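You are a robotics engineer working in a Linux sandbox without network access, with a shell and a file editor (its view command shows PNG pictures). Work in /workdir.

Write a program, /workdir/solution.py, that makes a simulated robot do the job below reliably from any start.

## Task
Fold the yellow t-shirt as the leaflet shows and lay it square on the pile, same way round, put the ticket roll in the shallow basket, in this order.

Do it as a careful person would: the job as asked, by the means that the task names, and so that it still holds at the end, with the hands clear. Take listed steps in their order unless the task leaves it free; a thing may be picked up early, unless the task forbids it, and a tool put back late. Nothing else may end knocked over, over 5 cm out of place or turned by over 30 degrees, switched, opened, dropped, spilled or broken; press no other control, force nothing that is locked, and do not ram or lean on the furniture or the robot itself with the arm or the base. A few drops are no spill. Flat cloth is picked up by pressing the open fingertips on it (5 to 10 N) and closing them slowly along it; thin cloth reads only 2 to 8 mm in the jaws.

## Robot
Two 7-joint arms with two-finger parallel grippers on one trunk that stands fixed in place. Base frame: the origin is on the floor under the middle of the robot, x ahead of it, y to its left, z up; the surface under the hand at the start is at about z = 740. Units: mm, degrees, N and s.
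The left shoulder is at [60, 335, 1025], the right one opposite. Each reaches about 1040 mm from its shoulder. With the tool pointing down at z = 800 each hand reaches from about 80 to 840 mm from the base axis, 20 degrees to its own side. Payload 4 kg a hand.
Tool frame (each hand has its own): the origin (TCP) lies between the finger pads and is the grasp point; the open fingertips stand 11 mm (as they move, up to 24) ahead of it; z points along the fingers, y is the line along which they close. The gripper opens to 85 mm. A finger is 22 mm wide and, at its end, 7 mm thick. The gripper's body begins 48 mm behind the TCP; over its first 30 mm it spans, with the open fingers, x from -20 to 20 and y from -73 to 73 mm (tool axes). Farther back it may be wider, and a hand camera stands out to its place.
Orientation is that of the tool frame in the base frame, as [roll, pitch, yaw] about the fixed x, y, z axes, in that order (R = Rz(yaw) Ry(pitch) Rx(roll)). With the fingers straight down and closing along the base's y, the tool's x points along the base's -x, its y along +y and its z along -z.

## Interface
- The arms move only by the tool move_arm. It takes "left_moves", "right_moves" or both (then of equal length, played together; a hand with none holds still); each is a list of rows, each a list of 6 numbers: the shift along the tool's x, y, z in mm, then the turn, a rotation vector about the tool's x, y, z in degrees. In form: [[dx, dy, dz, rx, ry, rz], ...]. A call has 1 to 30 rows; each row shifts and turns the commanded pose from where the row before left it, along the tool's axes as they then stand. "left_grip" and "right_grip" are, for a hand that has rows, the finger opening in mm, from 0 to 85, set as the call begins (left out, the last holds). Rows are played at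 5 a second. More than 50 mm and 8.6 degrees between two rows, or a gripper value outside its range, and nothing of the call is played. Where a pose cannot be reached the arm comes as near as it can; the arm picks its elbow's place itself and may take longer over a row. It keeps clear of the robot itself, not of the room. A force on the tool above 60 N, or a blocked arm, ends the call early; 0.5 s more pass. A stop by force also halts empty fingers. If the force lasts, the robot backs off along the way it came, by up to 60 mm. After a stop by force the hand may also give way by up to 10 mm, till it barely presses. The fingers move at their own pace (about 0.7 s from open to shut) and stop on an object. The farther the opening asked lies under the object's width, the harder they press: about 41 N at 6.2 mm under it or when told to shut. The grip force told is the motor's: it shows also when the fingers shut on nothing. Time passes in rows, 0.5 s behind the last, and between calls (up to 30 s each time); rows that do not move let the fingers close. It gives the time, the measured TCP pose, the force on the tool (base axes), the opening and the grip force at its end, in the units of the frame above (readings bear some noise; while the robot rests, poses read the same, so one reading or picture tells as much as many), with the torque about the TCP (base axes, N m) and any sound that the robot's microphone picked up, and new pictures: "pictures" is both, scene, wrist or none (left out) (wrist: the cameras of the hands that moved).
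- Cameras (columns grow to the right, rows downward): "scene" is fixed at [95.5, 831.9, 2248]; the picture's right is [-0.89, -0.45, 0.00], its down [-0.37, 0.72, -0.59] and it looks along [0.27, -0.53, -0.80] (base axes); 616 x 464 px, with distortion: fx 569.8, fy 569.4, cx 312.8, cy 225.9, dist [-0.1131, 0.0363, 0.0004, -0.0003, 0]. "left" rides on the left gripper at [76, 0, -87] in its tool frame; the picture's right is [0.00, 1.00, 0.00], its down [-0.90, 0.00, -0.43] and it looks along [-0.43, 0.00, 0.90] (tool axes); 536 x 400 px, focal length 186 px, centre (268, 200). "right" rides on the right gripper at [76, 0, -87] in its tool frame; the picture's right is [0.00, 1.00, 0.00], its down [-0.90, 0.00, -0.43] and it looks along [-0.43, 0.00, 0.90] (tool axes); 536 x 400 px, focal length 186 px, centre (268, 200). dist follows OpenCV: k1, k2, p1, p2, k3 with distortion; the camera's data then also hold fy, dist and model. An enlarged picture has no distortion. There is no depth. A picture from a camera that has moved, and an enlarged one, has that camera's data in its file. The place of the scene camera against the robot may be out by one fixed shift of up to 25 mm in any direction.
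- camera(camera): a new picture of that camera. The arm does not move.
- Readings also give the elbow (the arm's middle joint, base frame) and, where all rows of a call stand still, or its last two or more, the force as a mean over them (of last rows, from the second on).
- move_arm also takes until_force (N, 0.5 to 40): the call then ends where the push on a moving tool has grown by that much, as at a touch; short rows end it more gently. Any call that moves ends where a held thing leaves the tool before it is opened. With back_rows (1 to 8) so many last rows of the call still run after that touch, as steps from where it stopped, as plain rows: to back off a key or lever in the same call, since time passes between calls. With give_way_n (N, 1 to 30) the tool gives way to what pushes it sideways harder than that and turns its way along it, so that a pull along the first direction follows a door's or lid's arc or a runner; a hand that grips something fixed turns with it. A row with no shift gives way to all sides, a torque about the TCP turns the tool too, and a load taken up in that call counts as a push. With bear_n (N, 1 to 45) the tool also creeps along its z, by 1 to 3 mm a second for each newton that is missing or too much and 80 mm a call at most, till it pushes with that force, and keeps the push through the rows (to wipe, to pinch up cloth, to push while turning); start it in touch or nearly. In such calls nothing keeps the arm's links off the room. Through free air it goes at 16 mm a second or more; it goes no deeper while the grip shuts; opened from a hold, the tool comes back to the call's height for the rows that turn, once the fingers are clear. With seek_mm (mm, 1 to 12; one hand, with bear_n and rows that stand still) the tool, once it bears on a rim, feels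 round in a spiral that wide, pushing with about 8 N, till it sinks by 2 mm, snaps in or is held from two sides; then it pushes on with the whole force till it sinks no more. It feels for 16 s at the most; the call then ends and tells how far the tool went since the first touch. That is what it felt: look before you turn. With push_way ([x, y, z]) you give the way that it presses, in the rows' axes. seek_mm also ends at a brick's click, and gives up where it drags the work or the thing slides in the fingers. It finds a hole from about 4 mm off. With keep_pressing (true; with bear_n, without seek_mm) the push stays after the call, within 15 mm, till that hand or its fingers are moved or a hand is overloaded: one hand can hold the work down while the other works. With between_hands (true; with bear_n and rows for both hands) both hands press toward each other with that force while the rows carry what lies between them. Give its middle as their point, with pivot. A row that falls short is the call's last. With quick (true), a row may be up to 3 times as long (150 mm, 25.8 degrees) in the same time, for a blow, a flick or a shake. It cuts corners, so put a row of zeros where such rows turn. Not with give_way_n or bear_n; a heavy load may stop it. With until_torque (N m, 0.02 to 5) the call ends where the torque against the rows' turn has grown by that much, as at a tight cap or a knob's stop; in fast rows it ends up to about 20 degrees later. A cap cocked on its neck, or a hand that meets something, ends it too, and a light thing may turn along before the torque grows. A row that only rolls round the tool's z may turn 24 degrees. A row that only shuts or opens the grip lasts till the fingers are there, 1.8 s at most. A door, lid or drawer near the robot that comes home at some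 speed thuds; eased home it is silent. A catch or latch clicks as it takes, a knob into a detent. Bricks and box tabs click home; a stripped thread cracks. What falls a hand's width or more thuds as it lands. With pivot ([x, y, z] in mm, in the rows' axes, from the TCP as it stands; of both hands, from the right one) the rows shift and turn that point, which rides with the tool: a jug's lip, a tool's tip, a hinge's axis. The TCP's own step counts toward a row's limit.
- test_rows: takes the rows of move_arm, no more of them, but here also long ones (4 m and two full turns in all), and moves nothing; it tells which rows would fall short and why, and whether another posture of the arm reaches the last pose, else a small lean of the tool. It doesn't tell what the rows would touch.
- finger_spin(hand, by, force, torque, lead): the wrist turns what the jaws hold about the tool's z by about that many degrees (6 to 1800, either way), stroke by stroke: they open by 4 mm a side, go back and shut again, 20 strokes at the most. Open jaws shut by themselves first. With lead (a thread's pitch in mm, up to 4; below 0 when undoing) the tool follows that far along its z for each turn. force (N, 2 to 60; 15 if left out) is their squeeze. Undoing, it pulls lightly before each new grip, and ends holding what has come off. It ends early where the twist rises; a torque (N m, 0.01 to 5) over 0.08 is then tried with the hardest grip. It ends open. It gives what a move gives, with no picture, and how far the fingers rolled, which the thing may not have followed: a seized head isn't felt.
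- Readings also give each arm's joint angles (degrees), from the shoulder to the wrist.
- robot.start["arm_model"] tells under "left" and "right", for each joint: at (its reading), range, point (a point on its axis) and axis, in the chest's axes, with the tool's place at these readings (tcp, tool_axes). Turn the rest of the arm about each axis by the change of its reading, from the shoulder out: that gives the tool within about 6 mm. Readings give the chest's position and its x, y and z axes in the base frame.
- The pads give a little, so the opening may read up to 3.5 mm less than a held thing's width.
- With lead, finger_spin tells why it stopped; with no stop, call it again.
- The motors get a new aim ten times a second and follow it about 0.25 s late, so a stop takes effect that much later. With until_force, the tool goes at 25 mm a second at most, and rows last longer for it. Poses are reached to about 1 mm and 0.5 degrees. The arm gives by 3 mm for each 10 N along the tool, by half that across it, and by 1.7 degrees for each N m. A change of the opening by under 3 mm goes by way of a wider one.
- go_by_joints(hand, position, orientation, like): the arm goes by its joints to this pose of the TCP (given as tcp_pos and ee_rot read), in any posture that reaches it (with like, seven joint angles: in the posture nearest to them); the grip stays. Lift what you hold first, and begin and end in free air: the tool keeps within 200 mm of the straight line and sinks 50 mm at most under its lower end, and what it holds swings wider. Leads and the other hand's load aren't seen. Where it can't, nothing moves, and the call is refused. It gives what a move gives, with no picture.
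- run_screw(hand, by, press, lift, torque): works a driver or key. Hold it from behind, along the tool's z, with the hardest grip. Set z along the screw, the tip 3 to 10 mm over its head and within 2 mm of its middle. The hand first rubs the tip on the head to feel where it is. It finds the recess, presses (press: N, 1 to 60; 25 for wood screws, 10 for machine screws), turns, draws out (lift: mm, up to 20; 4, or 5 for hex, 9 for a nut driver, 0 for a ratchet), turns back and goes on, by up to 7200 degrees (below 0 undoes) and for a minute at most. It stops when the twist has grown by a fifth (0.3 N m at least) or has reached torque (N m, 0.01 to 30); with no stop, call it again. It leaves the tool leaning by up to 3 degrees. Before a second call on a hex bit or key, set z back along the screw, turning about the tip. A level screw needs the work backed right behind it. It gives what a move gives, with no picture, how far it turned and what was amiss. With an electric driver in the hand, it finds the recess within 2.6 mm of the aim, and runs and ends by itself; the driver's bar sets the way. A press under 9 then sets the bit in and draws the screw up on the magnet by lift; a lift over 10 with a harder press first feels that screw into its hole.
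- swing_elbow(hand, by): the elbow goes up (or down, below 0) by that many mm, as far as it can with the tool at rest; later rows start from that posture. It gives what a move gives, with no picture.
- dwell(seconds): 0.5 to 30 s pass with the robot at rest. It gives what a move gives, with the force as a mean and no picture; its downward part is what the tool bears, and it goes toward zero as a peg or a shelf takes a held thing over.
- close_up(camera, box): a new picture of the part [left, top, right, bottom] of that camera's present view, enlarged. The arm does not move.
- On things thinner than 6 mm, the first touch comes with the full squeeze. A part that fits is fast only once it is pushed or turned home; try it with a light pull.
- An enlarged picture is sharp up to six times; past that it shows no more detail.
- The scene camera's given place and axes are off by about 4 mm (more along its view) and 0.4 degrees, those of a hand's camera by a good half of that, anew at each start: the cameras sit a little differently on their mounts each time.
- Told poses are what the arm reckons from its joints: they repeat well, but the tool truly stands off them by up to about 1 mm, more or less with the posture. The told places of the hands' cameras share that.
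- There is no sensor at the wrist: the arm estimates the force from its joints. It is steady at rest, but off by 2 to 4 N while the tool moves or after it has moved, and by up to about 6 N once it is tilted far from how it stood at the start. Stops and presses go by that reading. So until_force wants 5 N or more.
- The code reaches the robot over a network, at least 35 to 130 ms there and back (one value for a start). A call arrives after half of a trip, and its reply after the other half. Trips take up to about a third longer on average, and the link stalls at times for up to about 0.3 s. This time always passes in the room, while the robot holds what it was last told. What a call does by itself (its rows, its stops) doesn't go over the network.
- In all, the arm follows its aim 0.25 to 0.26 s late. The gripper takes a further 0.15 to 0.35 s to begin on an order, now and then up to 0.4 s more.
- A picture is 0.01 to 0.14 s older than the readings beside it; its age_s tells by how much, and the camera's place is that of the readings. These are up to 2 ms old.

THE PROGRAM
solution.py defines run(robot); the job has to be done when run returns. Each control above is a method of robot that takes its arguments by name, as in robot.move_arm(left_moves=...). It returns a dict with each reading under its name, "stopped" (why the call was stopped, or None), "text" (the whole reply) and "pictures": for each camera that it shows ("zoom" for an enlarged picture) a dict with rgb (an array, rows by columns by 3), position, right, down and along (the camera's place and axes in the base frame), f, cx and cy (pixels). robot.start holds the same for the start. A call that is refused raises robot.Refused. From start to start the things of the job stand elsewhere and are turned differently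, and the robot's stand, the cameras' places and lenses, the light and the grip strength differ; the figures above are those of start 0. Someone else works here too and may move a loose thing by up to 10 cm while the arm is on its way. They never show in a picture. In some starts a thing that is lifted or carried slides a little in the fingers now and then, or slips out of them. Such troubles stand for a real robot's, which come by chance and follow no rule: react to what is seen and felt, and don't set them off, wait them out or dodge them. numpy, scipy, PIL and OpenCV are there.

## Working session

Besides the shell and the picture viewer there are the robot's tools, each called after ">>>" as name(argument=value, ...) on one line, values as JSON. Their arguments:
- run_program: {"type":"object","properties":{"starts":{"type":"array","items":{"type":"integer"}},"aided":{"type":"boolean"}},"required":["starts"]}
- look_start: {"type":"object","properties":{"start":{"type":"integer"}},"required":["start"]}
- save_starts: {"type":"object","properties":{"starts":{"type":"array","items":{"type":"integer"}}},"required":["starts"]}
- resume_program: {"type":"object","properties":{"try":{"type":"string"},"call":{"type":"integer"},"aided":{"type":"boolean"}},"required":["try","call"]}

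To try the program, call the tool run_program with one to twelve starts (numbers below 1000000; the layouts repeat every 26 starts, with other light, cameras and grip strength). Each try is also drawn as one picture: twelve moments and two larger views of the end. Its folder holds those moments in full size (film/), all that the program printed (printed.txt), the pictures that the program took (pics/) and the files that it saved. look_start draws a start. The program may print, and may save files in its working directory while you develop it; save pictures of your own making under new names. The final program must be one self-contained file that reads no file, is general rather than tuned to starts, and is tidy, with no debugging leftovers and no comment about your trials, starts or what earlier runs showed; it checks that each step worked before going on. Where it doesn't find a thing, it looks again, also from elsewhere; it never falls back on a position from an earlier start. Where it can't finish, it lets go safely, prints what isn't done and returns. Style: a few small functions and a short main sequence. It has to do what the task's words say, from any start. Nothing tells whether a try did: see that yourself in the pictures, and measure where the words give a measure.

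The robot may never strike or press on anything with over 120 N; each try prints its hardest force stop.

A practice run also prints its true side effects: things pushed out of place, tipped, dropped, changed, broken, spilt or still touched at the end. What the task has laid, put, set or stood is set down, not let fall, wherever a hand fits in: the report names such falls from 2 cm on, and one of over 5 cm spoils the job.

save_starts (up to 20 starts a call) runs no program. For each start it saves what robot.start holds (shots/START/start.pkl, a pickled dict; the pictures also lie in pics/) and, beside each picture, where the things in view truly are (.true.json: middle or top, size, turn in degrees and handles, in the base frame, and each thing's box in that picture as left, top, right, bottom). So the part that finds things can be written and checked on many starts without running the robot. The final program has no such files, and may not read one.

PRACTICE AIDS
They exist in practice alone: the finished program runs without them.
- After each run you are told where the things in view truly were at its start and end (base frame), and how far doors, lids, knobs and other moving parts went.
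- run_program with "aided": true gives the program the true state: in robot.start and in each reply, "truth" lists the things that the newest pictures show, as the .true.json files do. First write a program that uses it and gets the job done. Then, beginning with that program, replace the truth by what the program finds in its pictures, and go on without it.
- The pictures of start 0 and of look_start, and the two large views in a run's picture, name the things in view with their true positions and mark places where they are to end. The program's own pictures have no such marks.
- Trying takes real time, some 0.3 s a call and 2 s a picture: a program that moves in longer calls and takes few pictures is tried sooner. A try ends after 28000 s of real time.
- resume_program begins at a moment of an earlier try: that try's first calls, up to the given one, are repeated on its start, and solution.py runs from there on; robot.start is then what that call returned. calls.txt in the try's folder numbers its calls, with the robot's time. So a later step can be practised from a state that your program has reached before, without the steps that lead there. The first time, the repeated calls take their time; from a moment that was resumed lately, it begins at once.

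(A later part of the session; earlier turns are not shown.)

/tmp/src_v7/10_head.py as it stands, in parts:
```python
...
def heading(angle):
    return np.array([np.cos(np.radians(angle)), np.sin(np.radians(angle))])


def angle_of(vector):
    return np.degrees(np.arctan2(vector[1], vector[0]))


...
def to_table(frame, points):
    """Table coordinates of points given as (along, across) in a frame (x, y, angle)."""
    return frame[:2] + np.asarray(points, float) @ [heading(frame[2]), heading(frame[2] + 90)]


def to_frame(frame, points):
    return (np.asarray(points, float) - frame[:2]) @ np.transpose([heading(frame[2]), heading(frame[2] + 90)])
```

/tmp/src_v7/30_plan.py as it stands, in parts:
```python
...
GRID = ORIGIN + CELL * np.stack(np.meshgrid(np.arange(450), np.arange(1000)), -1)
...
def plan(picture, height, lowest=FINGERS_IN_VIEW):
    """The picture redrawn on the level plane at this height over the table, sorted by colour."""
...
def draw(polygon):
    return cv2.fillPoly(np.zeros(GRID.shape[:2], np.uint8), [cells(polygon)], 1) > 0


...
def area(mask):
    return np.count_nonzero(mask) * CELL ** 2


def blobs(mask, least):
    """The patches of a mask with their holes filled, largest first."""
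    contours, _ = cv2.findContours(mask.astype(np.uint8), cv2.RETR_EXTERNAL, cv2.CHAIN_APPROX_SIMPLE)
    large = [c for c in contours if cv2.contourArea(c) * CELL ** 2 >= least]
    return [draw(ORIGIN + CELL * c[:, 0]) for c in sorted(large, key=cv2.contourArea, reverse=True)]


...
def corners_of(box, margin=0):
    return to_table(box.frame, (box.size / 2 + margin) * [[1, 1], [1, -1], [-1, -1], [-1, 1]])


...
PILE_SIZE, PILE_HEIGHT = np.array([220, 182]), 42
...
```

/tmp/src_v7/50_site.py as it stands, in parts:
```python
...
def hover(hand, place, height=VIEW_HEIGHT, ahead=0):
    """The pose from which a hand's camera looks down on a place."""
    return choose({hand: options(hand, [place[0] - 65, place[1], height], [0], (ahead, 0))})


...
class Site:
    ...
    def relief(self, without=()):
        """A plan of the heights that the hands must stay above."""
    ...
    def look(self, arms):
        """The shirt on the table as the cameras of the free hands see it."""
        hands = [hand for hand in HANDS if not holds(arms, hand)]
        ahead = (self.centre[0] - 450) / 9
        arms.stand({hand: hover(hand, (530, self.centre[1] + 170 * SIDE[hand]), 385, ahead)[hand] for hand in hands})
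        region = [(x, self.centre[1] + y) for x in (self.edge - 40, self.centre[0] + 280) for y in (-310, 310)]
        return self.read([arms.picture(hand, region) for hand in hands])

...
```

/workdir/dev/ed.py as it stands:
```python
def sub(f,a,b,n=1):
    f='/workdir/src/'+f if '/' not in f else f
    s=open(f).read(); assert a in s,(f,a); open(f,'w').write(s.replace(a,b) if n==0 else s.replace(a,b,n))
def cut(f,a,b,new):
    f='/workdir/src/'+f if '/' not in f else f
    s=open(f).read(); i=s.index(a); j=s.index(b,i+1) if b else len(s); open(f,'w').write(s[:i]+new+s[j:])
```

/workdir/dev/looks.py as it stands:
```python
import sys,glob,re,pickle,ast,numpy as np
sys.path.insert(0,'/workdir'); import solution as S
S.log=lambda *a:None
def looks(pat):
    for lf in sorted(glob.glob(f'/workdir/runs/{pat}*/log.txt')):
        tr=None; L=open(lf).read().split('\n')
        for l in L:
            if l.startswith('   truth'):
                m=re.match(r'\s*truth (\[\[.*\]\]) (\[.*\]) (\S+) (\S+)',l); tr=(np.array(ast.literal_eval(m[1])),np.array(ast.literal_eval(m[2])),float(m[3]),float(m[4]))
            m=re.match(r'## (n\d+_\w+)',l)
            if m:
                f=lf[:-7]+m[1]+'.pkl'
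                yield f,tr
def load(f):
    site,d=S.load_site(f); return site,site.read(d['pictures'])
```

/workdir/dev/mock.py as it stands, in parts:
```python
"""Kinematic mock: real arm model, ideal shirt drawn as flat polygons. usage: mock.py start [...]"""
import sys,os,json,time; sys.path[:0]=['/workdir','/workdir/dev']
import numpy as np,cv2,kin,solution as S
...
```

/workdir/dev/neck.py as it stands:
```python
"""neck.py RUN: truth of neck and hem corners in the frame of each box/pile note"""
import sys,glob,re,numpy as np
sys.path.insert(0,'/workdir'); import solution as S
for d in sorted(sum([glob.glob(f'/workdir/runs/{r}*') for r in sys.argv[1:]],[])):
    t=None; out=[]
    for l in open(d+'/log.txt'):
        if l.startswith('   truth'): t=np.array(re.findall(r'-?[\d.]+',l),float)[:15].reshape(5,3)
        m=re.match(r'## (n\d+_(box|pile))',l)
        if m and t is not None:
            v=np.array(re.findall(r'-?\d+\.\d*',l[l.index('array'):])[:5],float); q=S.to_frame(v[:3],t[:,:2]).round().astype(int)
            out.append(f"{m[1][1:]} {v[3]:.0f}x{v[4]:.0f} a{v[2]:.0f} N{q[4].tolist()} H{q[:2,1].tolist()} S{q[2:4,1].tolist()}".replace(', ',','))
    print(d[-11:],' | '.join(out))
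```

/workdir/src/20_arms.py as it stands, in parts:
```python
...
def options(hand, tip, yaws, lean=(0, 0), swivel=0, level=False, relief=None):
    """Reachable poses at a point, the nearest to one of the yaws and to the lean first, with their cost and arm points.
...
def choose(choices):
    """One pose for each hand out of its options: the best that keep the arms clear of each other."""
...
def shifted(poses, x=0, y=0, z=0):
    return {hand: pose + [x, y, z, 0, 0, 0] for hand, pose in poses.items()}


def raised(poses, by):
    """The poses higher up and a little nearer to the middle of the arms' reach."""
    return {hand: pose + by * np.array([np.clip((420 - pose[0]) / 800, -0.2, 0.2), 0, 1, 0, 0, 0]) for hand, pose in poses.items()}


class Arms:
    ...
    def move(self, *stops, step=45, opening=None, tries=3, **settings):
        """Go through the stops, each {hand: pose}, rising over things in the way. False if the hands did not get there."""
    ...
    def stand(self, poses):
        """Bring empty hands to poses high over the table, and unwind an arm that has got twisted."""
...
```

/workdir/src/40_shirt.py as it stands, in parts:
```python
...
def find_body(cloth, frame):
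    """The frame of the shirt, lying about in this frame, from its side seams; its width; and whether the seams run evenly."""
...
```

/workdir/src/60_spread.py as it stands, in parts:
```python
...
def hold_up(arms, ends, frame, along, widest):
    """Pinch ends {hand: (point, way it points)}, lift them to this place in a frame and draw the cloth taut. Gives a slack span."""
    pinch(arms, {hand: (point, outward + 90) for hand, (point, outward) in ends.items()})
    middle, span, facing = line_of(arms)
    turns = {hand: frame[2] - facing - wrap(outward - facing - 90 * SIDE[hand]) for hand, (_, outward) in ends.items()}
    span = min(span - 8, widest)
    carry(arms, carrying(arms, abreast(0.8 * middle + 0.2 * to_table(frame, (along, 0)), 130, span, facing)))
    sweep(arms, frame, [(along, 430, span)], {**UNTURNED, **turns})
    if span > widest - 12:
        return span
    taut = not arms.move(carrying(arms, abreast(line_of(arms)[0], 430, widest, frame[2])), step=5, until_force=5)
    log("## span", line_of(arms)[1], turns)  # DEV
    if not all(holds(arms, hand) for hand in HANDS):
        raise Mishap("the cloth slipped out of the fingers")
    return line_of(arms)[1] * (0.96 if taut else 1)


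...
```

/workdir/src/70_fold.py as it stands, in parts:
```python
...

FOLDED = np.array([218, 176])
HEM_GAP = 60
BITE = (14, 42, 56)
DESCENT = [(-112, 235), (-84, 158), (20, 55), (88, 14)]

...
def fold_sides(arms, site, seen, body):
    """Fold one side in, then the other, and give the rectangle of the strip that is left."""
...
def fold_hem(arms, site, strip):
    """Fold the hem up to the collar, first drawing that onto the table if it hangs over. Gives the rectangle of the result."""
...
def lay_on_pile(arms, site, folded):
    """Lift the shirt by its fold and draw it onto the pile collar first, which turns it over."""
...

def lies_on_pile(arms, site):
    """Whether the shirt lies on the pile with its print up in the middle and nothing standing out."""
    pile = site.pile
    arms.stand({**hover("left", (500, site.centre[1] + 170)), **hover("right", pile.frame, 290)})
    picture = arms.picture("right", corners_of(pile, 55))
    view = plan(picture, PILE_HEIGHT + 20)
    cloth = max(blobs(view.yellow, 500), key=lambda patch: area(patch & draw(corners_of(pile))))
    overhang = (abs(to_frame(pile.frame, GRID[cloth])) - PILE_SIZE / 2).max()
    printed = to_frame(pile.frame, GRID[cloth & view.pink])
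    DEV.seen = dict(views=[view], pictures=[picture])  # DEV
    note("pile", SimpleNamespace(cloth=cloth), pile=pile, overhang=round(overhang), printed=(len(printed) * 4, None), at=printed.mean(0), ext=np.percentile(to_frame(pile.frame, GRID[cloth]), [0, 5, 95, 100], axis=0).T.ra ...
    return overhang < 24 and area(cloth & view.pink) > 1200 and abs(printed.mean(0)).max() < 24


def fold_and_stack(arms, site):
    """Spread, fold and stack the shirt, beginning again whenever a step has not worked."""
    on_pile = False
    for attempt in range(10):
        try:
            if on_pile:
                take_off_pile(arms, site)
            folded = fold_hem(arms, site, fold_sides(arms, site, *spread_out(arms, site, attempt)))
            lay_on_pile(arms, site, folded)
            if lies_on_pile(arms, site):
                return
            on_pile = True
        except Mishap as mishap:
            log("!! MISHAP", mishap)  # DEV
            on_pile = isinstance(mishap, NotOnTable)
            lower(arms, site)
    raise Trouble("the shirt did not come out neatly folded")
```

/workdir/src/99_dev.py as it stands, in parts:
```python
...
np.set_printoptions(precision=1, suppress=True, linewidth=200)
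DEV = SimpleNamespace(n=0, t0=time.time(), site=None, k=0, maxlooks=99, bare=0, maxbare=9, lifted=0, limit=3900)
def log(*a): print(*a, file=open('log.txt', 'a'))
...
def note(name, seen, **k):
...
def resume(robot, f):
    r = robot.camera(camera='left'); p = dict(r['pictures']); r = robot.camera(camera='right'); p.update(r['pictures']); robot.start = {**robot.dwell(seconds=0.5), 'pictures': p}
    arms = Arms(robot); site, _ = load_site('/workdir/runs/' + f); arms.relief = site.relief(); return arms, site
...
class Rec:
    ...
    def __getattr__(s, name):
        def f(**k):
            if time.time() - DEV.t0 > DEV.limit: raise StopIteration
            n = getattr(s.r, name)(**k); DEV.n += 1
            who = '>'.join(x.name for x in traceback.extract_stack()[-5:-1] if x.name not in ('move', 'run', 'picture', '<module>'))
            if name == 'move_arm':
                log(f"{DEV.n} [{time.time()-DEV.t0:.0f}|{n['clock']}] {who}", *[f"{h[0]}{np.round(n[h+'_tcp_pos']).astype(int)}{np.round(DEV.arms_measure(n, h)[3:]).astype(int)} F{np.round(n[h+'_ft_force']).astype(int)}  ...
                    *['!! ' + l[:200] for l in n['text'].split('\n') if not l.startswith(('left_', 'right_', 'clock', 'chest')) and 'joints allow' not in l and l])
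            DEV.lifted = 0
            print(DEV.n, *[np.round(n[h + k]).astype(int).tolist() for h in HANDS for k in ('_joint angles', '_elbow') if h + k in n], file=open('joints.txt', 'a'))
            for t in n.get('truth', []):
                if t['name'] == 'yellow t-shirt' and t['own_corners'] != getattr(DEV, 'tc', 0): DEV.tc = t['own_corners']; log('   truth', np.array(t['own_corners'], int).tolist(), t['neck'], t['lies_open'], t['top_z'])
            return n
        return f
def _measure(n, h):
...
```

>>> resume_program(try="027_start38", call=65, aided=true)

```text
start 38: the program ran to its end; ended at 356 s after 102 calls; force stops 0; side effects: prize tee is still touched; picture: runs/029_start38/film.png
truly, at the start (base frame, mm): yellow t-shirt middle [635.0, 156.0, 782.0], its own corners (two of the hem, then the upper outer ends) [[640.0, 118.0, 746.0], [616.0, 172.0, 745.0], [567.0, 212.0, 745.0], [704.0, 141.0, 745.0]], the middle of its top edge [602.0, 188.0, 796.0], 18% lying open; ticket roll middle [779.0, -463.0, 755.0], turned 144.0 degrees; shirt basket top [627.0, 152.0, 744.0], turned -55.0 degrees; shallow basket middle [627.0, 152.0, 770.0], turned -55.0 degrees; folded yellow t-shirt middle [575.0, -638.0, 771.0], turned -73.0 degrees
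truly, at the end (base frame, mm): yellow t-shirt middle [552.0, -397.0, 911.0], its own corners (two of the hem, then the upper outer ends) [[553.0, -393.0, 1179.0], [571.0, -489.0, 952.0], [493.0, -437.0, 747.0], [587.0, -329.0, 838.0]], the middle of its top edge [559.0, -381.0, 762.0], 12% lying open; ticket roll middle [779.0, -463.0, 755.0], turned 144.0 degrees; shirt basket top [627.0, 152.0, 744.0], turned -55.0 degrees
^^^^^^^^^^^^^^^^^^^^^^^
  File "solution.py", line 801, in draw_over_edge
    span, end = hold_up(arms, ends, site.spread, edge + 160, widest), min(edge + depth, LENGTH - 28)
                ~~~~~~~^^^^^^^^^^^^^^^^^^^^^^^^^^^^^^^^^^^^^^^^^^^^^
  File "solution.py", line 794, in hold_up
    raise Mishap("the cloth slipped out of the fingers")
<run_path>.Mishap: the cloth slipped out of the fingers
```

```bash
cd /workdir; ./lg runs/029*/log.txt 30 199 150 | grep -e grip -e carry -e '##' -e '!!' | grep -v 'release>grip' | head -14; grep -e '^## n' -e '^## span' -e '!! M' -e Error runs/029*/log.txt | tail -n +4 | sed 's/array//g; s/  */ /g' | cut -c1-230; python3 dev/neck.py 029; python3 dev/rv.py 4 380 240 029_38:box 029_38:pile 029_38:before 029_38:bare
```

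```text
33 [381|198.3] pinch>grip l[814 -125 769][-57 23 -36] F[-1 -2 11] w4.1 r[823 -262 769][-117 11 22] F[-1 1 9] w4.1 
34 [393|200.2] fold_hem>carry l[815 -125 781][-57 27 -24] F[1 -1 1] w3.5 r[825 -258 786][-117 12 9] F[0 1 -1] w3.5 
35 [415|204.1] swing>carry l[554 -144 876][-57 30 -12] F[1 0 2] w3.5 r[562 -273 875][-117 30 15] F[2 0 0] w3.5 
## slid 6.894004928271386 pull 6.399788275170295
38 [431|206.3] swing>carry l[460 -150 792][-57 30 -12] F[0 -1 1] w3.5 r[473 -280 793][-117 21 18] F[2 1 1] w3.5 
## n043_box area 38696.0 {'box': (([522.4,-215.7,8.6]),([211.6,181.6])),'bulge': 9,'dent': 12}
50 [495|225.6] pinch>grip l[601 -125 772][-81 7 -45] F[1 0 9] w6.7 r[624 -263 772][-81 0 0] F[-3 1 9] w6.7 
51 [557|234.1] lay_on_pile>carry l[587 -537 908][-74 36 -63] F[0 -1 2] w6.1 r[626 -679 924][-74 15 0] F[-2 0 -1] w6.4 GUARD 7
52 [574|236] lay_on_pile>carry l[469 -580 817][-74 28 -63] F[1 1 4] w6.1 r[505 -721 822][-74 15 0] F[-1 3 1] w6.4 
## n056_pile area 39016.0 {'pile': (([577.2,-636.7,195.9]),([218.9,182.6])),'overhang': 17,'printed': (1912,None),'at': ([-11.,13.]),'ext': ([-109.8,-
## ok True
63 [654|254.7] pinch>grip r[674 -662 810][16 0 0] F[0 0 8] w5.2 
## trail [557. -236.7 -85. ] 200 {'right': (5.0)}
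66 [724|265.1] trail>carry r[538 -50 1125][21 5 9]  w4.9 
## n056_pile area 39016.0 {'pile': (([ 577.2, -636.7, 195.9]), ([218.9, 182.6])), 'overhang': 17, 'printed': (1912, None), 'at': ([-11., 13.]), 'ext': ([-109.8, -93. , 97.9, 111.9, -108.4, -84.2, 79.8, 91.6])}
## n072_before area 46152.0 {'hem': None}
## n083_bare area 56068.0 up {'hem': None}
## span 510.0 {'left': np.float64(1.7454634294132063), 'right': np.float64(0.2529598553707615)}
## n095_bare area 69732.0 up {'hem': None}
## span 399.628834977799 {'left': np.float64(-114.86590884942603)}
029_start38 027_box 418x176 a3 N[-210,-8] H[45,-14] S[-63,62] | 043_box 212x182 a9 N[-106,-12] H[55,-12] S[-65,61] | 056_pile 219x183 a196 N[-106,13] H[-83,22] S[35,-59]
```

View /workdir/pics/m.png

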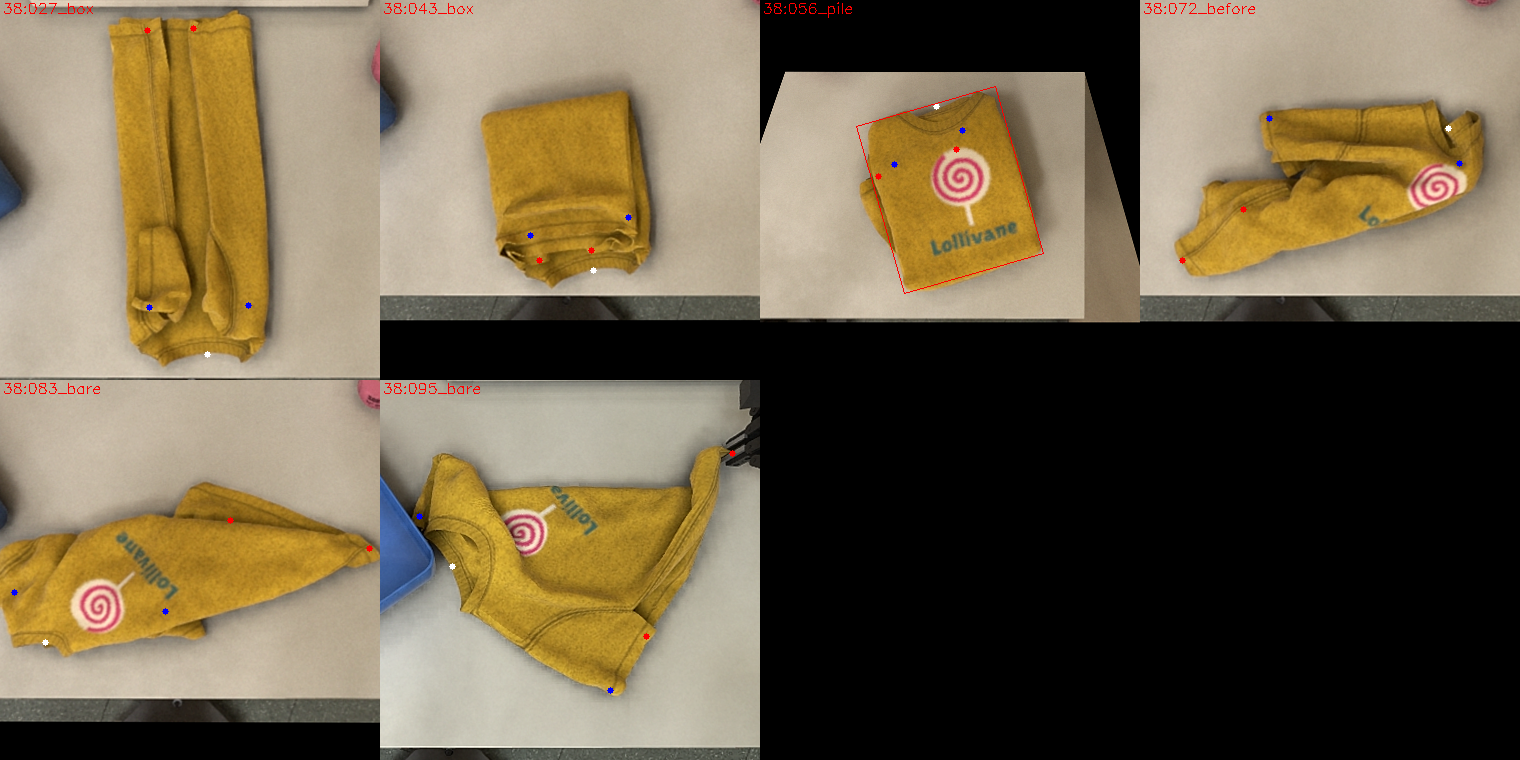

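```bash
cd /workdir && ./lg runs/029*/log.txt 100 103 200 | grep '^1'; cat > /tmp/e4.py <<'EOF'
import sys; sys.path.insert(0,'/workdir/dev')
from ed import *
sub('70_fold.py','HEM_GAP = 60','HEM_GAP = 46')
cut('70_fold.py','def lies_on_pile(','def fold_and_stack(','''def view_pile(arms, site):
    """The point of the shirt that stands out farthest over the pile, by how much, and whether its print is up and in the middle."""
    pile = site.pile
    arms.stand({**hover("left", (500, site.centre[1] + 170)), **hover("right", pile.frame, 290)})
    picture = arms.picture("right", corners_of(pile, 55))
    view = plan(picture, PILE_HEIGHT + 20)
    cloth = max(blobs(view.yellow, 500), key=lambda patch: area(patch & draw(corners_of(pile))))
    points, printed = (to_frame(pile.frame, GRID[mask]) for mask in (cloth, cloth & view.pink))
    overhangs = (abs(points) - PILE_SIZE / 2).max(1)
    DEV.seen = dict(views=[view], pictures=[picture])  # DEV
    note("pile", SimpleNamespace(cloth=cloth), pile=pile, overhang=round(overhangs.max()), printed=(len(printed) * 4, None), at=printed.mean(0), ext=np.percentile(points, [0, 5, 95, 100], axis=0).T.ravel())  # DEV
    return points[overhangs.argmax()], overhangs.max(), area(cloth & view.pink) > 1200 and abs(printed.mean(0) - PRINT_PLACE).max() < 20


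def push_in(arms, site, point):
    """With the sides of the open fingers, push cloth that stands out at this point of the pile's frame back to the pile's edge."""
    rim = np.clip(point, -PILE_SIZE / 2, PILE_SIZE / 2)
    frame = np.r_[to_table(site.pile.frame, rim), site.pile.frame[2] + angle_of(point - rim)]
    pose = choose({"right": options("right", [*to_table(frame, (55, 0)), PILE_HEIGHT], frame[2] + 180 * np.arange(-3, 3), level=True)})
    path = [shifted(pose, *(-inward * heading(frame[2])), z=rise) for inward, rise in [(0, -12), (32, -8), (47, 6), (20, 10)]]
    arms.move(raised(pose, 90), opening=40)
    arms.relief = site.relief(without=[site.pile])
    arms.move(*path, raised(path[-1], 70), step=20)
    arms.relief = site.relief()


def square_on_pile(arms, site):
    """Push in what stands out over the pile. Tells whether the shirt then lies neatly on it."""
    point, overhang, centred = view_pile(arms, site)
    for _ in range(4):
        if 12 < overhang < 40:
            push_in(arms, site, point)
            point, overhang, centred = view_pile(arms, site)
    return overhang < 19 and centred


''')
sub('70_fold.py','if lies_on_pile(arms, site):','if square_on_pile(arms, site):')
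sub('70_fold.py','HEM_GAP = 46\n','HEM_GAP = 46\nPRINT_PLACE = (-4, 0)\n')
EOF
python3 /tmp/e4.py && cat > exp.py <<'EOF'

def experiment(robot):
    arms, site = resume(robot, '027_start38/n065_spread.pkl')
    seen = site.look(arms); body = find_body(seen.cloth, site.spread)
    folded = fold_hem(arms, site, fold_sides(arms, site, seen, body))
    lay_on_pile(arms, site, folded)
    for _ in range(2): push_in(arms, site, view_pile(arms, site)[0])
    view_pile(arms, site)
EOF
./build.sh && (M=b python3 dev/mock.py 15 & python3 dev/mock.py 12; wait) | cut -c1-250; grep push_in /tmp/mocklog12.txt | head -2 | cut -c1-150; ./build.sh exp.py
```

```text
100 [1128|347.8] hold_up>carry l[459 -197 894][25 0 -9] F[2 0 -1] w4.1 r[738 -345 896][90 0 9] F[-1 0 1] w5.2 
101 [1152|352.5] sweep>carry l[548 -25 1192][-90 9 -15] F[1 1 0] w4.1 r[551 -346 1195][90 3 9] F[-3 -1 0] w5.2 
102 [1168|355.5] draw_over_edge>hold_up l[548 19 1192][-90 6 -14] F[-1 0 1] w0.0 r[550 -390 1195][90 5 9] F[-2 -1 1] w4.9 stopped in row 11 (right hand):  changed by as much as was asked; the commande
15 calls 153 time 262 gap 33 @ 117 [] spread [188.  229.7  -4. ] cpu 21
12 calls 156 time 270 gap 16 @ 45 [] spread [ 394. -190.    0.] cpu 21
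126 [19|210.0] fold_and_stack>square_on_pile>push_in r[ 699 -565  896][10  0  0] F[0 0 0] w40.0  
127 [19|213.9] fold_and_stack>square_on_pile>push_in r[ 683 -569  886][10  0  0] F[0 0 0] w40.0  
```

```bash
cd /workdir && sed -i 's/430, widest, frame\[2\])), step=5, until_force=5)/430, widest, frame[2])), step=3, until_force=5)/' src/60_spread.py && ./build.sh exp.py
```

```text
(no output)
```

>>> resume_program(try="027_start38", call=65, aided=true)

```text
start 38: the program ran to its end; ended at 250 s after 64 calls; force stops 0; side effects: none; picture: runs/030_start38/film.png
truly, at the start (base frame, mm): yellow t-shirt middle [635.0, 156.0, 782.0], its own corners (two of the hem, then the upper outer ends) [[640.0, 118.0, 746.0], [616.0, 172.0, 745.0], [567.0, 212.0, 745.0], [704.0, 141.0, 745.0]], the middle of its top edge [602.0, 188.0, 796.0], 18% lying open; ticket roll middle [779.0, -463.0, 755.0], turned 144.0 degrees; shirt basket top [627.0, 152.0, 744.0], turned -55.0 degrees; shallow basket middle [627.0, 152.0, 770.0], turned -55.0 degrees; folded yellow t-shirt middle [575.0, -638.0, 771.0], turned -73.0 degrees
truly, at the end (base frame, mm): yellow t-shirt middle [568.0, -638.0, 797.0], its own corners (two of the hem, then the upper outer ends) [[600.0, -558.0, 787.0], [633.0, -659.0, 789.0], [651.0, -641.0, 800.0], [609.0, -554.0, 783.0]], the middle of its top edge [673.0, -599.0, 768.0], 27% lying open; ticket roll middle [779.0, -463.0, 755.0], turned 144.0 degrees; shirt basket top [627.0, 152.0, 744.0], turned -55.0 degrees; folded yellow t-shirt middle [560.0, -640.0, 771.0], turned -70.0 degrees; mint chew carton middle [880.0, -747.0, 890.0], turned -93.0 degrees; shallow basket middle [627.0, 152.0, 770.0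], turned -55.0 degrees
```

```bash
cd /workdir; grep -e '^## n' -e '^## slid' -e '!! ' -e Error -e 'pinch>grip' runs/030*/log.txt | tail -n +4 | sed "s/array//g; s/  */ /g; s/'pile'.*'overhang'/over/" | cut -c1-170; python3 dev/neck.py 030; python3 dev/rv.py 5 310 165 030_38:box 030_38:pile
```

```text
## n027_box area 72488.0 {'box': (([ 628.1, -210.8, 3.9]), ([417.9, 172.4])), 'bulge': 9, 'dent': 9}
33 [188|189.3] fold_hem>pinch>grip l[ 816 -125 769][-56 24 -36] F[ 0 0 11] w2.3 r[ 823 -263 770][-116 12 25] F[-2 0 9] w2.9 
## slid 12.09529543960943 pull 4.424519114448003
## n043_box area 37652.0 {'box': (([ 529.4, -216.2, 3.3]), ([210.4, 177.8])), 'bulge': 8, 'dent': 10}
50 [372|215.6] take_by_fold>pinch>grip l[ 614 -136 771][-87 3 -46] F[0 0 8] w5.2 r[ 628 -271 772][-87 0 0] F[-2 2 8] w6.7 
## n056_pile area 38936.0 {over: 10, 'printed': (1884, None), 'at': ([-7.8, -1.4]), 'ext': ([-120.2, -94.2, 100.9, 115.4, -98.1, -83. , 77.6, 92.7])}
## n060_pile area 38552.0 {over: 6, 'printed': (1884, None), 'at': ([-7.7, -0.4]), 'ext': ([-115.1, -91.6, 101.5, 115.8, -97.4, -82.6, 78. , 93.3])}
## n064_pile area 38540.0 {over: 6, 'printed': (1956, None), 'at': ([-7.8, -0.7]), 'ext': ([-116.4, -91.9, 101.3, 115.7, -96.7, -82.5, 77.9, 93.3])}
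030_start38 027_box 418x172 a4 N[-209,-5] H[36,-21] S[-69,67] | 043_box 210x178 a3 N[-106,-5] H[38,-21] S[-67,69] | 056_pile 221x181 a198 N[-102,-7] H[-69,38] S[25,-71] | 060_pile 221x181 a198 N[-101,-8] H[-69,37] S[25,-71] | 064_pile 221x181 a198 N[-101,-8] H[-69,37] S[25,-71]
```

View /workdir/pics/m.png

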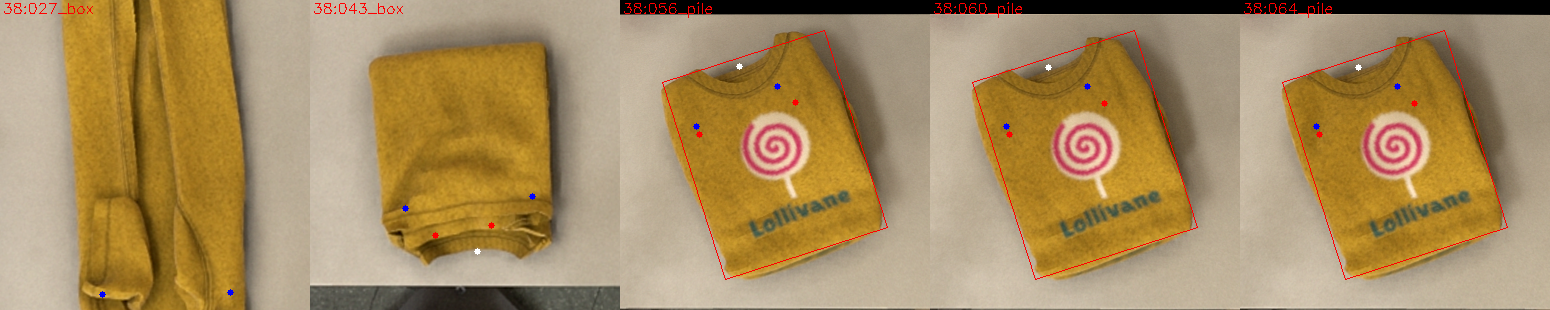

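```bash
cd /workdir && cat > /tmp/e5.py <<'EOF'
import sys; sys.path.insert(0,'/workdir/dev')
from ed import *
sub('70_fold.py','DESCENT = [(-112, 235), (-84, 158), (20, 55), (88, 14)]','DESCENT = [(-110, 235), (-82, 158), (18, 55), (86, 14)]')
sub('99_dev.py',"            return n\n","""                if t['name'] == 'folded yellow t-shirt' and t['middle'][2] > 760 and t['middle'] != getattr(DEV, 'tp', 0): DEV.tp = t['middle']; log('   piletop', t['middle'])
            return n
""")
EOF
python3 /tmp/e5.py && python3 - <<'EOF'
import json,glob
f=glob.glob('/workdir/shots/0/pics/*scene*.true.json')[0]; d=json.load(open(f)); d=d if isinstance(d,list) else d.get('things',d)
print([ {k:v for k,v in t.items() if k!='box'} for t in d if 'folded' in t['name']])
EOF
./build.sh; cp -r src /tmp/src_v8
```

```text
[{'name': 'folded yellow t-shirt', 'centre': [451.0, -505.0, 771.0], 'size': [189.0, 229.0, 21.0], 'yaw': -74.0, 'tilt': 0, 'foot_top_z': [761.0, 782.0]}, {'name': 'folded yellow t-shirt', 'centre': [460.0, -493.0, 750.0], 'size': [189.0, 229.0, 21.0], 'yaw': -76.0, 'tilt': 0, 'foot_top_z': [738.0, 762.0]}]
```

```bash
cd /workdir && sed -i "s/t\['middle'\]/t['centre']/g; s/t\['lies_open'\], t\['top_z'\])/t['lies_open'], t['top_z'], t.get('size'))/" src/99_dev.py && sed -i 's/^FOLDED = np.array(\[218, 176\])/FOLDED = np.array([222, 176])/; s/(18, 55), (86, 14)/(19, 55), (88, 14)/' src/70_fold.py && sed -i 's/limit=3900/limit=4200/' src/99_dev.py && ./build.sh && python3 dev/mock.py 3 | cut -c1-200
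```

```text
3 calls 149 time 256 gap 9 @ 80 [] spread [280.  -40.7   8. ] cpu 23
```

>>> run_program(starts=[29,67,10,11,13,14], aided=true)

```text
start 29: the program ran to its end; ended at 301 s after 144 calls; force stops 0; side effects: none; picture: runs/031_start29/film.png
truly, at the start (base frame, mm): yellow t-shirt middle [519.0, 344.0, 782.0], its own corners (two of the hem, then the upper outer ends) [[495.0, 314.0, 746.0], [516.0, 369.0, 745.0], [511.0, 432.0, 745.0], [557.0, 285.0, 745.0]], the middle of its top edge [518.0, 390.0, 796.0], 18% lying open; ticket roll middle [749.0, -232.0, 755.0], turned -117.0 degrees; shallow basket middle [510.0, 347.0, 770.0], turned -100.0 degrees; raffle lollipop carton middle [780.0, 425.0, 890.0], turned -92.0 degrees; raffle lollipop carton middle [780.0, 425.0, 790.0], turned -88.0 degrees
truly, at the end (base frame, mm): yellow t-shirt middle [421.0, -351.0, 799.0], its own corners (two of the hem, then the upper outer ends) [[472.0, -297.0, 786.0], [466.0, -395.0, 786.0], [503.0, -392.0, 804.0], [492.0, -307.0, 793.0]], the middle of its top edge [540.0, -348.0, 783.0], 26% lying open; ticket roll middle [510.0, 351.0, 759.0], turned -69.0 degrees; shirt basket top [511.0, 348.0, 744.0], turned -100.0 degrees; shallow basket middle [511.0, 348.0, 770.0], turned -100.0 degrees; raffle lollipop carton middle [780.0, 425.0, 890.0], turned -92.0 degrees; raffle lollipop carton middle [780.0, 425.0, 790.0], turned -88.0 degrees

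start 67: the program ran to its end; ended at 284 s after 139 calls; force stops 0; side effects: none; picture: runs/031_start67/film.png
truly, at the start (base frame, mm): yellow t-shirt middle [407.0, 732.0, 782.0], its own corners (two of the hem, then the upper outer ends) [[380.0, 704.0, 746.0], [406.0, 757.0, 745.0], [408.0, 820.0, 745.0], [438.0, 669.0, 745.0]], the middle of its top edge [410.0, 777.0, 796.0], 18% lying open; ticket roll middle [719.0, -46.0, 755.0], turned 128.0 degrees; shallow basket middle [398.0, 735.0, 770.0], turned -106.0 degrees; raffle lollipop carton middle [730.0, 775.0, 890.0], turned -92.0 degrees; raffle lollipop carton middle [730.0, 775.0, 790.0], turned -88.0 degrees; leaflet middle [738.0, 384.0, 873.0], turned -95.0 degrees; mint chew carton middle [730.0, -197.0, 890.0], turned -93.0 degrees
truly, at the end (base frame, mm): yellow t-shirt middle [375.0, -103.0, 797.0], its own corners (two of the hem, then the upper outer ends) [[429.0, -64.0, 786.0], [425.0, -155.0, 785.0], [442.0, -122.0, 783.0], [423.0, -40.0, 782.0]], the middle of its top edge [502.0, -78.0, 783.0], 29% lying open; ticket roll middle [394.0, 731.0, 759.0], turned -137.0 degrees; shirt basket top [398.0, 735.0, 744.0], turned -106.0 degrees; shallow basket middle [398.0, 735.0, 770.0], turned -106.0 degrees; raffle lollipop carton middle [730.0, 775.0, 890.0], turned -92.0 degrees

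start 10: the program ran to its end; ended at 351 s after 135 calls; force stops 0; side effects: none; picture: runs/031_start10/film.png
truly, at the start (base frame, mm): yellow t-shirt middle [475.0, 333.0, 782.0], its own corners (two of the hem, then the upper outer ends) [[467.0, 295.0, 746.0], [461.0, 354.0, 745.0], [428.0, 408.0, 745.0], [535.0, 297.0, 745.0]], the middle of its top edge [454.0, 373.0, 796.0], 18% lying open; ticket roll middle [761.0, -383.0, 755.0], turned -14.0 degrees; shallow basket middle [466.0, 331.0, 770.0], turned -74.0 degrees; raffle lollipop carton middle [780.0, 375.0, 890.0], turned -92.0 degrees; raffle lollipop carton middle [780.0, 375.0, 790.0], turned -88.0 degrees; leaflet middle [791.0, 14.0, 873.0], turned -74.0 degrees
truly, at the end (base frame, mm): yellow t-shirt middle [466.0, -42.0, 755.0], its own corners (two of the hem, then the upper outer ends) [[485.0, 118.0, 751.0], [407.0, -9.0, 741.0], [459.0, -315.0, 746.0], [454.0, 129.0, 747.0]], the middle of its top edge [364.0, -86.0, 742.0], 41% lying open; ticket roll middle [761.0, -383.0, 755.0], turned -14.0 degrees; shirt basket top [466.0, 331.0, 744.0], turned -74.0 degrees; folded yellow t-shirt middle [518.0, -445.0, 771.0], turned -71.0 degrees; folded yellow t-shirt middle [526.0, -435.0, 750.0], turned -73.0 degrees

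start 11: the program ran to its end; ended at 483 s after 206 calls; force stops 0; side effects: none; picture: runs/031_start11/film.png
truly, at the start (base frame, mm): yellow t-shirt middle [503.0, 369.0, 782.0], its own corners (two of the hem, then the upper outer ends) [[490.0, 332.0, 746.0], [492.0, 391.0, 745.0], [466.0, 449.0, 745.0], [558.0, 325.0, 745.0]], the middle of its top edge [487.0, 412.0, 796.0], 17% lying open; ticket roll middle [757.0, -353.0, 755.0], turned 52.0 degrees; shirt basket top [493.0, 369.0, 744.0], turned -81.0 degrees; shallow basket middle [493.0, 369.0, 770.0], turned -81.0 degrees; raffle lollipop carton middle [780.0, 425.0, 890.0], turned -92.0 degrees; folded yellow t-shirt middle [485.0, -316.0, 771.0], turned -81.0 degrees; folded yellow t-shirt middle [496.0, -304.0, 750.0], turned -83.0 degrees; leaflet middle [785.0, 30.0, 873.0], turned -91.0 degrees; raffle lollipop carton middle [780.0, 425.0, 790.0], turned -88.0 degrees
truly, at the end (base frame, mm): yellow t-shirt middle [390.0, 56.0, 753.0], its own corners (two of the hem, then the upper outer ends) [[387.0, 258.0, 742.0], [436.0, 107.0, 741.0], [494.0, -165.0, 746.0], [332.0, 149.0, 741.0]], the middle of its top edge [394.0, -53.0, 742.0], 40% lying open; ticket roll middle [757.0, -353.0, 755.0], turned 52.0 degrees; shirt basket top [493.0, 369.0, 744.0], turned -81.0 degrees; folded yellow t-shirt middle [479.0, -316.0, 771.0], turned -80.0 degrees; folded yellow t-shirt middle [490.0, -305.0, 750.0], turned -83.0 degrees; shallow basket middle [493.0, 369.0, 770.0], turned -81.0 degrees

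start 13: the program ran to its end; ended at 280 s after 142 calls; force stops 0; side effects: none; picture: runs/031_start13/film.png
truly, at the start (base frame, mm): yellow t-shirt middle [467.0, 368.0, 782.0], its own corners (two of the hem, then the upper outer ends) [[457.0, 331.0, 746.0], [454.0, 390.0, 745.0], [424.0, 445.0, 745.0], [525.0, 329.0, 745.0]], the middle of its top edge [447.0, 409.0, 796.0], 18% lying open; ticket roll middle [771.0, -386.0, 755.0], turned 131.0 degrees; shallow basket middle [457.0, 367.0, 770.0], turned -77.0 degrees; raffle lollipop carton middle [780.0, 425.0, 890.0], turned -92.0 degrees; folded yellow t-shirt middle [423.0, -372.0, 771.0], turned -88.0 degrees; folded yellow t-shirt middle [434.0, -367.0, 750.0], turned -90.0 degrees
truly, at the end (base frame, mm): yellow t-shirt middle [414.0, -368.0, 796.0], its own corners (two of the hem, then the upper outer ends) [[465.0, -332.0, 797.0], [483.0, -401.0, 785.0], [480.0, -453.0, 783.0], [475.0, -303.0, 783.0]], the middle of its top edge [540.0, -367.0, 773.0], 29% lying open; ticket roll middle [482.0, -61.0, 755.0], turned 147.0 degrees; shirt basket top [457.0, 367.0, 744.0], turned -77.0 degrees; folded yellow t-shirt middle [421.0, -372.0, 771.0], turned -87.0 degrees; shallow basket middle [457.0, 367.0, 770.0], turned -77.0 degrees; raffle lollipop carton middle [780.0, 425.0, 890.0], turned -92.0 degrees
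Not done: the ticket roll is not in the basket (the ticket roll was not found).

start 14: the program ran to its end; ended at 546 s after 229 calls; force stops 1, the hardest at 60 N; side effects: none; picture: runs/031_start14/film.png
truly, at the start (base frame, mm): yellow t-shirt middle [538.0, 262.0, 782.0], its own corners (two of the hem, then the upper outer ends) [[507.0, 239.0, 746.0], [541.0, 287.0, 745.0], [552.0, 349.0, 745.0], [559.0, 196.0, 745.0]], the middle of its top edge [548.0, 307.0, 796.0], 18% lying open; ticket roll middle [677.0, -499.0, 755.0], turned 151.0 degrees; shirt basket top [530.0, 267.0, 744.0], turned -115.0 degrees; shallow basket middle [530.0, 267.0, 770.0], turned -115.0 degrees; raffle lollipop carton middle [780.0, 375.0, 890.0], turned -92.0 degrees; raffle lollipop carton middle [780.0, 375.0, 790.0], turned -88.0 degrees
truly, at the end (base frame, mm): yellow t-shirt middle [528.0, -82.0, 753.0], its own corners (two of the hem, then the upper outer ends) [[451.0, 134.0, 748.0], [477.0, 61.0, 741.0], [496.0, -130.0, 761.0], [522.0, -86.0, 741.0]], the middle of its top edge [586.0, -268.0, 742.0], 35% lying open; ticket roll middle [702.0, -551.0, 755.0], turned 133.0 degrees; shirt basket top [703.0, -393.0, 744.0], turned 115.0 degrees; folded yellow t-shirt middle [420.0, -411.0, 771.0], turned -90.0 degrees; folded yellow t-shirt middle [430.0, -409.0, 750.0], turned -93.0 degrees
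```

```bash
cd /workdir && cat > sm <<'EOF'
#!/bin/bash
# sm RUN [width]: summary of events
for d in /workdir/runs/$1*; do echo; echo -n "== ${d##*_}: "; grep -e '^## n' -e MISHAP -e '!! ' -e Error -e '^## span' $d/log.txt | grep -v -e 'as much as was asked' -e 'stops so far' | sed "s/array//g; s/np.float[0-9]*//g; s/area [0-9.]*//; s/[(){}']//g; s/  */ /g; s/\[ /[/g; s/ *, */,/g; s/^## //; s/^\([0-9]*\) \[[0-9|.]*\] \([a-z_>]*\) .*!!/\1 \2/; s/\([0-9]\)\.[0-9]*/\1/g; s/hand out of reach,approached as far as the arm can://; s/pile: .*overhang/over/; s/,ext.*//; s/^span \([0-9]*\).*/s\1/; s/box: \[[^]]*\],//; s/fit: \([-0-9]*\),.*/\1/; s/hem: //; s/printed: //; s/,None//; s/bulge: /b/; s/dent: /d/; s/^n//; s/_bare//" | cut -c1-${2:-110} | tr '\n' '|'; done; echo
EOF
./sm 031; python3 dev/neck.py 031; grep -c piletop runs/031*/log.txt
```

```text
== start10: 027 None|s486|039 up 1@-161|052_spread 1@12,317|061_side -5|!! MISHAP the cloth slipped or the hands were stopped|075_before None|086 None|s460|097 None|s324|108 None|s458|119 None|!! MISHAP the hem does not show|124_before None|135 None|
== start11: 027 None|s510|038 None|s421|049 up 1@-171|s282|063_spread 1@1,312|072_side -9|081_box [393,171],b11,d12|096_box [221,175 ],b13,d10|107_pile over: 11,1808,at: [3,-21]|122_before up None|133 up None|s468|144 up None|s302|155 None|s470|166 7@-136|s282|180_spread up None,308|s309|192_spread None,346|!! MISHAP the hem does not show|195_before None|206 None|
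== start13: 030 None|s450|041 up 1@-168|054_spread 1@1,310|063_side -2|072_box [400,171],b21,d12|087_box [218,175],b10,d9|100_pile over: 9,1724,at: [-3,-6]|120 put_roll_away>move_roll stopped in row 19 right hand: the held thing left the tool; the commanded pose is |
== start14: 029 None|s476|040 None|s447|051 up 1@-160|064_spread 0@-0,302|073_side -6|082_box [421,174],b14,d12|097_box [216,179 ],b12,d14|109_pile over: 17,1788,at: [13,-30]|113_pile over: 13,1680,at: [13,-29 ]|117_pile over: 14,1660,at: [13,-28]|121_pile over: 14,1688,at: [13,-28]|125_pile over: 14,1700,at: [12,-28]|141_before None|152 up None|s494|!! MISHAP the cloth slipped or the hands were stopped|165_before None|!! MISHAP the cloth slipped or the hands were stopped|182_before None|!! MISHAP the cloth slipped or the hands were stopped|195_before None|!! MISHAP the cloth slipped or the hands were stopped|206_before None|!! MISHAP the cloth slipped or the hands were stopped|218_before None|229 up None|
== start29: 030 None|s462|041 up None|s336|052 2@90|s281|066_spread 1@5,310|076_side -11|085_box [407,157],b12,d15|100_box [213,163],b11,d15|113_pile over: 15,1852,at: [10,13]|117_pile over: 14,1868,at: [10,13]|121_pile over: 14,1872,at: [10,13 ]|125_pile over: 14,1880,at: [10,12]|129_pile over: 14,1884,at: [9,13 ]|
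== start67: 030 None|s461|042 up 1@-178|055_spread 1@-7,314|065_side -11|075_box [394,170],b16,d14|091_box [216,174],b13,d12|105_pile over: 15,1760,at: [6,-9]|109_pile over: 15,1736,at: [6,-9]|113_pile over: 16,1792,at: [6,-9]|117_pile over: 16,1788,at: [6,-10]|121_pile over: 16,1768,at: [6,-9]|!! unwind left [175 -54 94 60 62 93 -57]|
031_start10 
031_start11 081_box 393x172 a2 N[-196,5] H[12,-16] S[-26,73] | 096_box 222x175 a3 N[-108,13] H[15,-25] S[-24,80] | 107_pile 220x183 a190 N[-114,-23] H[-25,50] S[28,-62]
031_start13 072_box 400x172 a3 N[-207,-8] H[19,-12] S[-89,76] | 087_box 219x176 a3 N[-110,-6] H[24,-19] S[-91,76] | 100_pile 214x179 a181 N[-116,1] H[-35,34] S[86,-64]
031_start14 082_box 422x174 a7 N[-213,19] H[11,-18] S[-49,38] | 097_box 217x179 a11 N[-111,16] H[17,-26] S[-45,38] | 109_pile 217x181 a180 N[-105,-44] H[-21,40] S[51,-50] | 113_pile 217x181 a180 N[-105,-43] H[-20,40] S[51,-46] | 117_pile 217x181 a180 N[-105,-43] H[-20,40] S[51,-46] | 121_pile 217x181 a180 N[-105,-42] H[-19,40] S[51,-46] | 125_pile 217x181 a180 N[-105,-42] H[-19,40] S[51,-45]
031_start29 085_box 408x157 a8 N[-206,1] H[35,-20] S[-49,44] | 100_box 214x164 a10 N[-109,6] H[49,-15] S[-49,46] | 113_pile 218x181 a174 N[-103,-23] H[-66,32] S[25,-58] | 117_pile 218x181 a174 N[-103,-23] H[-66,32] S[25,-58] | 121_pile 218x181 a174 N[-103,-23] H[-66,32] S[25,-58] | 125_pile 218x181 a174 N[-103,-23] H[-66,32] S[25,-58] | 129_pile 218x181 a174 N[-103,-23] H[-66,32] S[25,-58]
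031_start67 075_box 394x171 a-3 N[-200,4] H[11,-15] S[-18,54] | 091_box 217x174 a-2 N[-108,7] H[38,-35] S[-15,57] | 105_pile 219x181 a190 N[-114,-2] H[-28,61] S[31,-53] | 109_pile 219x181 a190 N[-114,-2] H[-28,61] S[31,-53] | 113_pile 219x181 a190 N[-114,-2] H[-28,61] S[31,-53] | 117_pile 219x181 a190 N[-114,-2] H[-28,61] S[31,-53] | 121_pile 219x181 a190 N[-114,-2] H[-28,61] S[31,-53]
runs/031_start10/log.txt:1
runs/031_start11/log.txt:3
runs/031_start13/log.txt:2
runs/031_start14/log.txt:4
runs/031_start29/log.txt:2
runs/031_start67/log.txt:2
```

```bash
cd /workdir && python3 dev/rv.py 6 260 250 031_14:n064 031_14:n073 031_14:n082 031_11:n063 031_11:n072 031_11:n081 031_29:n066 031_29:n076 031_29:n085 031_10:n052 031_10:n061 031_10:n075; cp pics/m.png pics/m2.png;  python3 dev/rv.py 5 300 165 031_14:n097 031_11:n096 031_29:n100 031_67:n091 031_13:n087 031_14:n109 031_11:n107 031_29:n129 031_67:n121 031_13:n100; ./lg 031_start10 61 68 200 | grep -v truth; grep -h -e '^## fold_side' runs/031*/log.txt | sed 's/  */ /g; s/\(\.[0-9]\)[0-9]*/\1/g' | cut -c14-; for s in 29 67 13; do grep truth runs/031_start$s/log.txt | tail -1 | sed 's/.*\]\] //'; done; grep -h piletop runs/031*/log.txt | tr -d '\n'
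```

```text
62 [1218|146.3] pinch>press l[366 -298 782][26 -3 -1] F[2 0 1] w31.5 r[689 -243 787][7 6 1] F[0 0 -1] w31.8 
63 [1224|147.3] pinch>press l[367 -299 767][26 -2 -1] F[0 1 7] w31.8 r[689 -243 767][7 7 1] F[-1 0 5] w32.5 
64 [1284|153.1] pinch>grip l[367 -300 767][26 -2 -1] F[1 -1 9] w4.9 r[690 -241 768][7 7 0] F[-1 -2 6] w1.8 
65 [1362|157.3] swing>carry l[342 -145 775][26 9 -39] F[0 -4 0] w4.5 r[671 -98 773][7 9 -36] F[-3 1 1] w1.0 
!! MISHAP the cloth slipped or the hands were stopped
66 [1378|158.3] release>grip r[671 -98 784][7 9 -36] F[-1 -1 -2] w36.4 
67 [1398|159.7] lower>release r[652 -83 879][7 9 -36] F[-1 1 0] w36.4 
68 [1453|164] stand_aside>stand r[434 -614 1115][-1 0 0] F[-1 0 0] w85.0 
## trail [457. -106.9 -90. ] 200 {'left': (-180.0)}
[ 256.1 -154.9 8.8] 1 180.0 [ 98.6 180. 401.1 153.9]
[ 254.2 -142.5 7.7] -1 173.0 [ 87.3 -172.9 418.3 -154.4]
[224.2 -12.2 1.1] 1 177.8 [ 77.4 178.7 415.1 152.6]
[224.1 -6.3 1.9] -1 162.5 [ 68.5 -162.1 411. -149.1]
[242.6 -19.5 1.2] 1 180.0 [ 75.4 179.9 406.8 145.3]
[242.5 -16. 2.1] -1 169.7 [ 65.3 -170.5 410.3 -144.7]
[291. -89.5 2. ] 1 159.7 [ 58.7 159.5 400.9 155.9]
[290.5 -75.9 1. ] -1 180.0 [ 76.5 -179.4 409.1 -144.2]
[260. -51.1 7.4] 1 154.9 [ 84.6 155.5 419.6 151.5]
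[257.4 -30.8 5.4] -1 150.0 [ 75.5 -143. 416.9 -139.6]
[174.7 284.4 -6.4] 1 163.9 [ 71.4 164.5 408.8 148.7]
[175.7 293. -6.5] -1 172.5 [ 94.6 -173.3 413.1 -154.3]
[540.0, -348.0, 783.0] 0.26 823.0 None
[501.0, -78.0, 783.0] 0.28 822.0 None
[540.0, -367.0, 773.0] 0.29 815.0 None
   piletop [518.0, -445.0, 771.0]   piletop [485.0, -316.0, 771.0]   piletop [479.0, -317.0, 771.0]   piletop [479.0, -316.0, 771.0]   piletop [423.0, -372.0, 771.0]   piletop [421.0, -372.0, 771.0]   piletop [434.0, -421.0, 771.0]   piletop [432.0, -421.0, 771.0]   piletop [426.0, -417.0, 771.0]   piletop [420.0, -411.0, 771.0]   piletop [439.0, -360.0, 771.0]   piletop [433.0, -359.0, 771.0]   piletop [392.0, -100.0, 771.0]   piletop [390.0, -101.0, 771.0]
```

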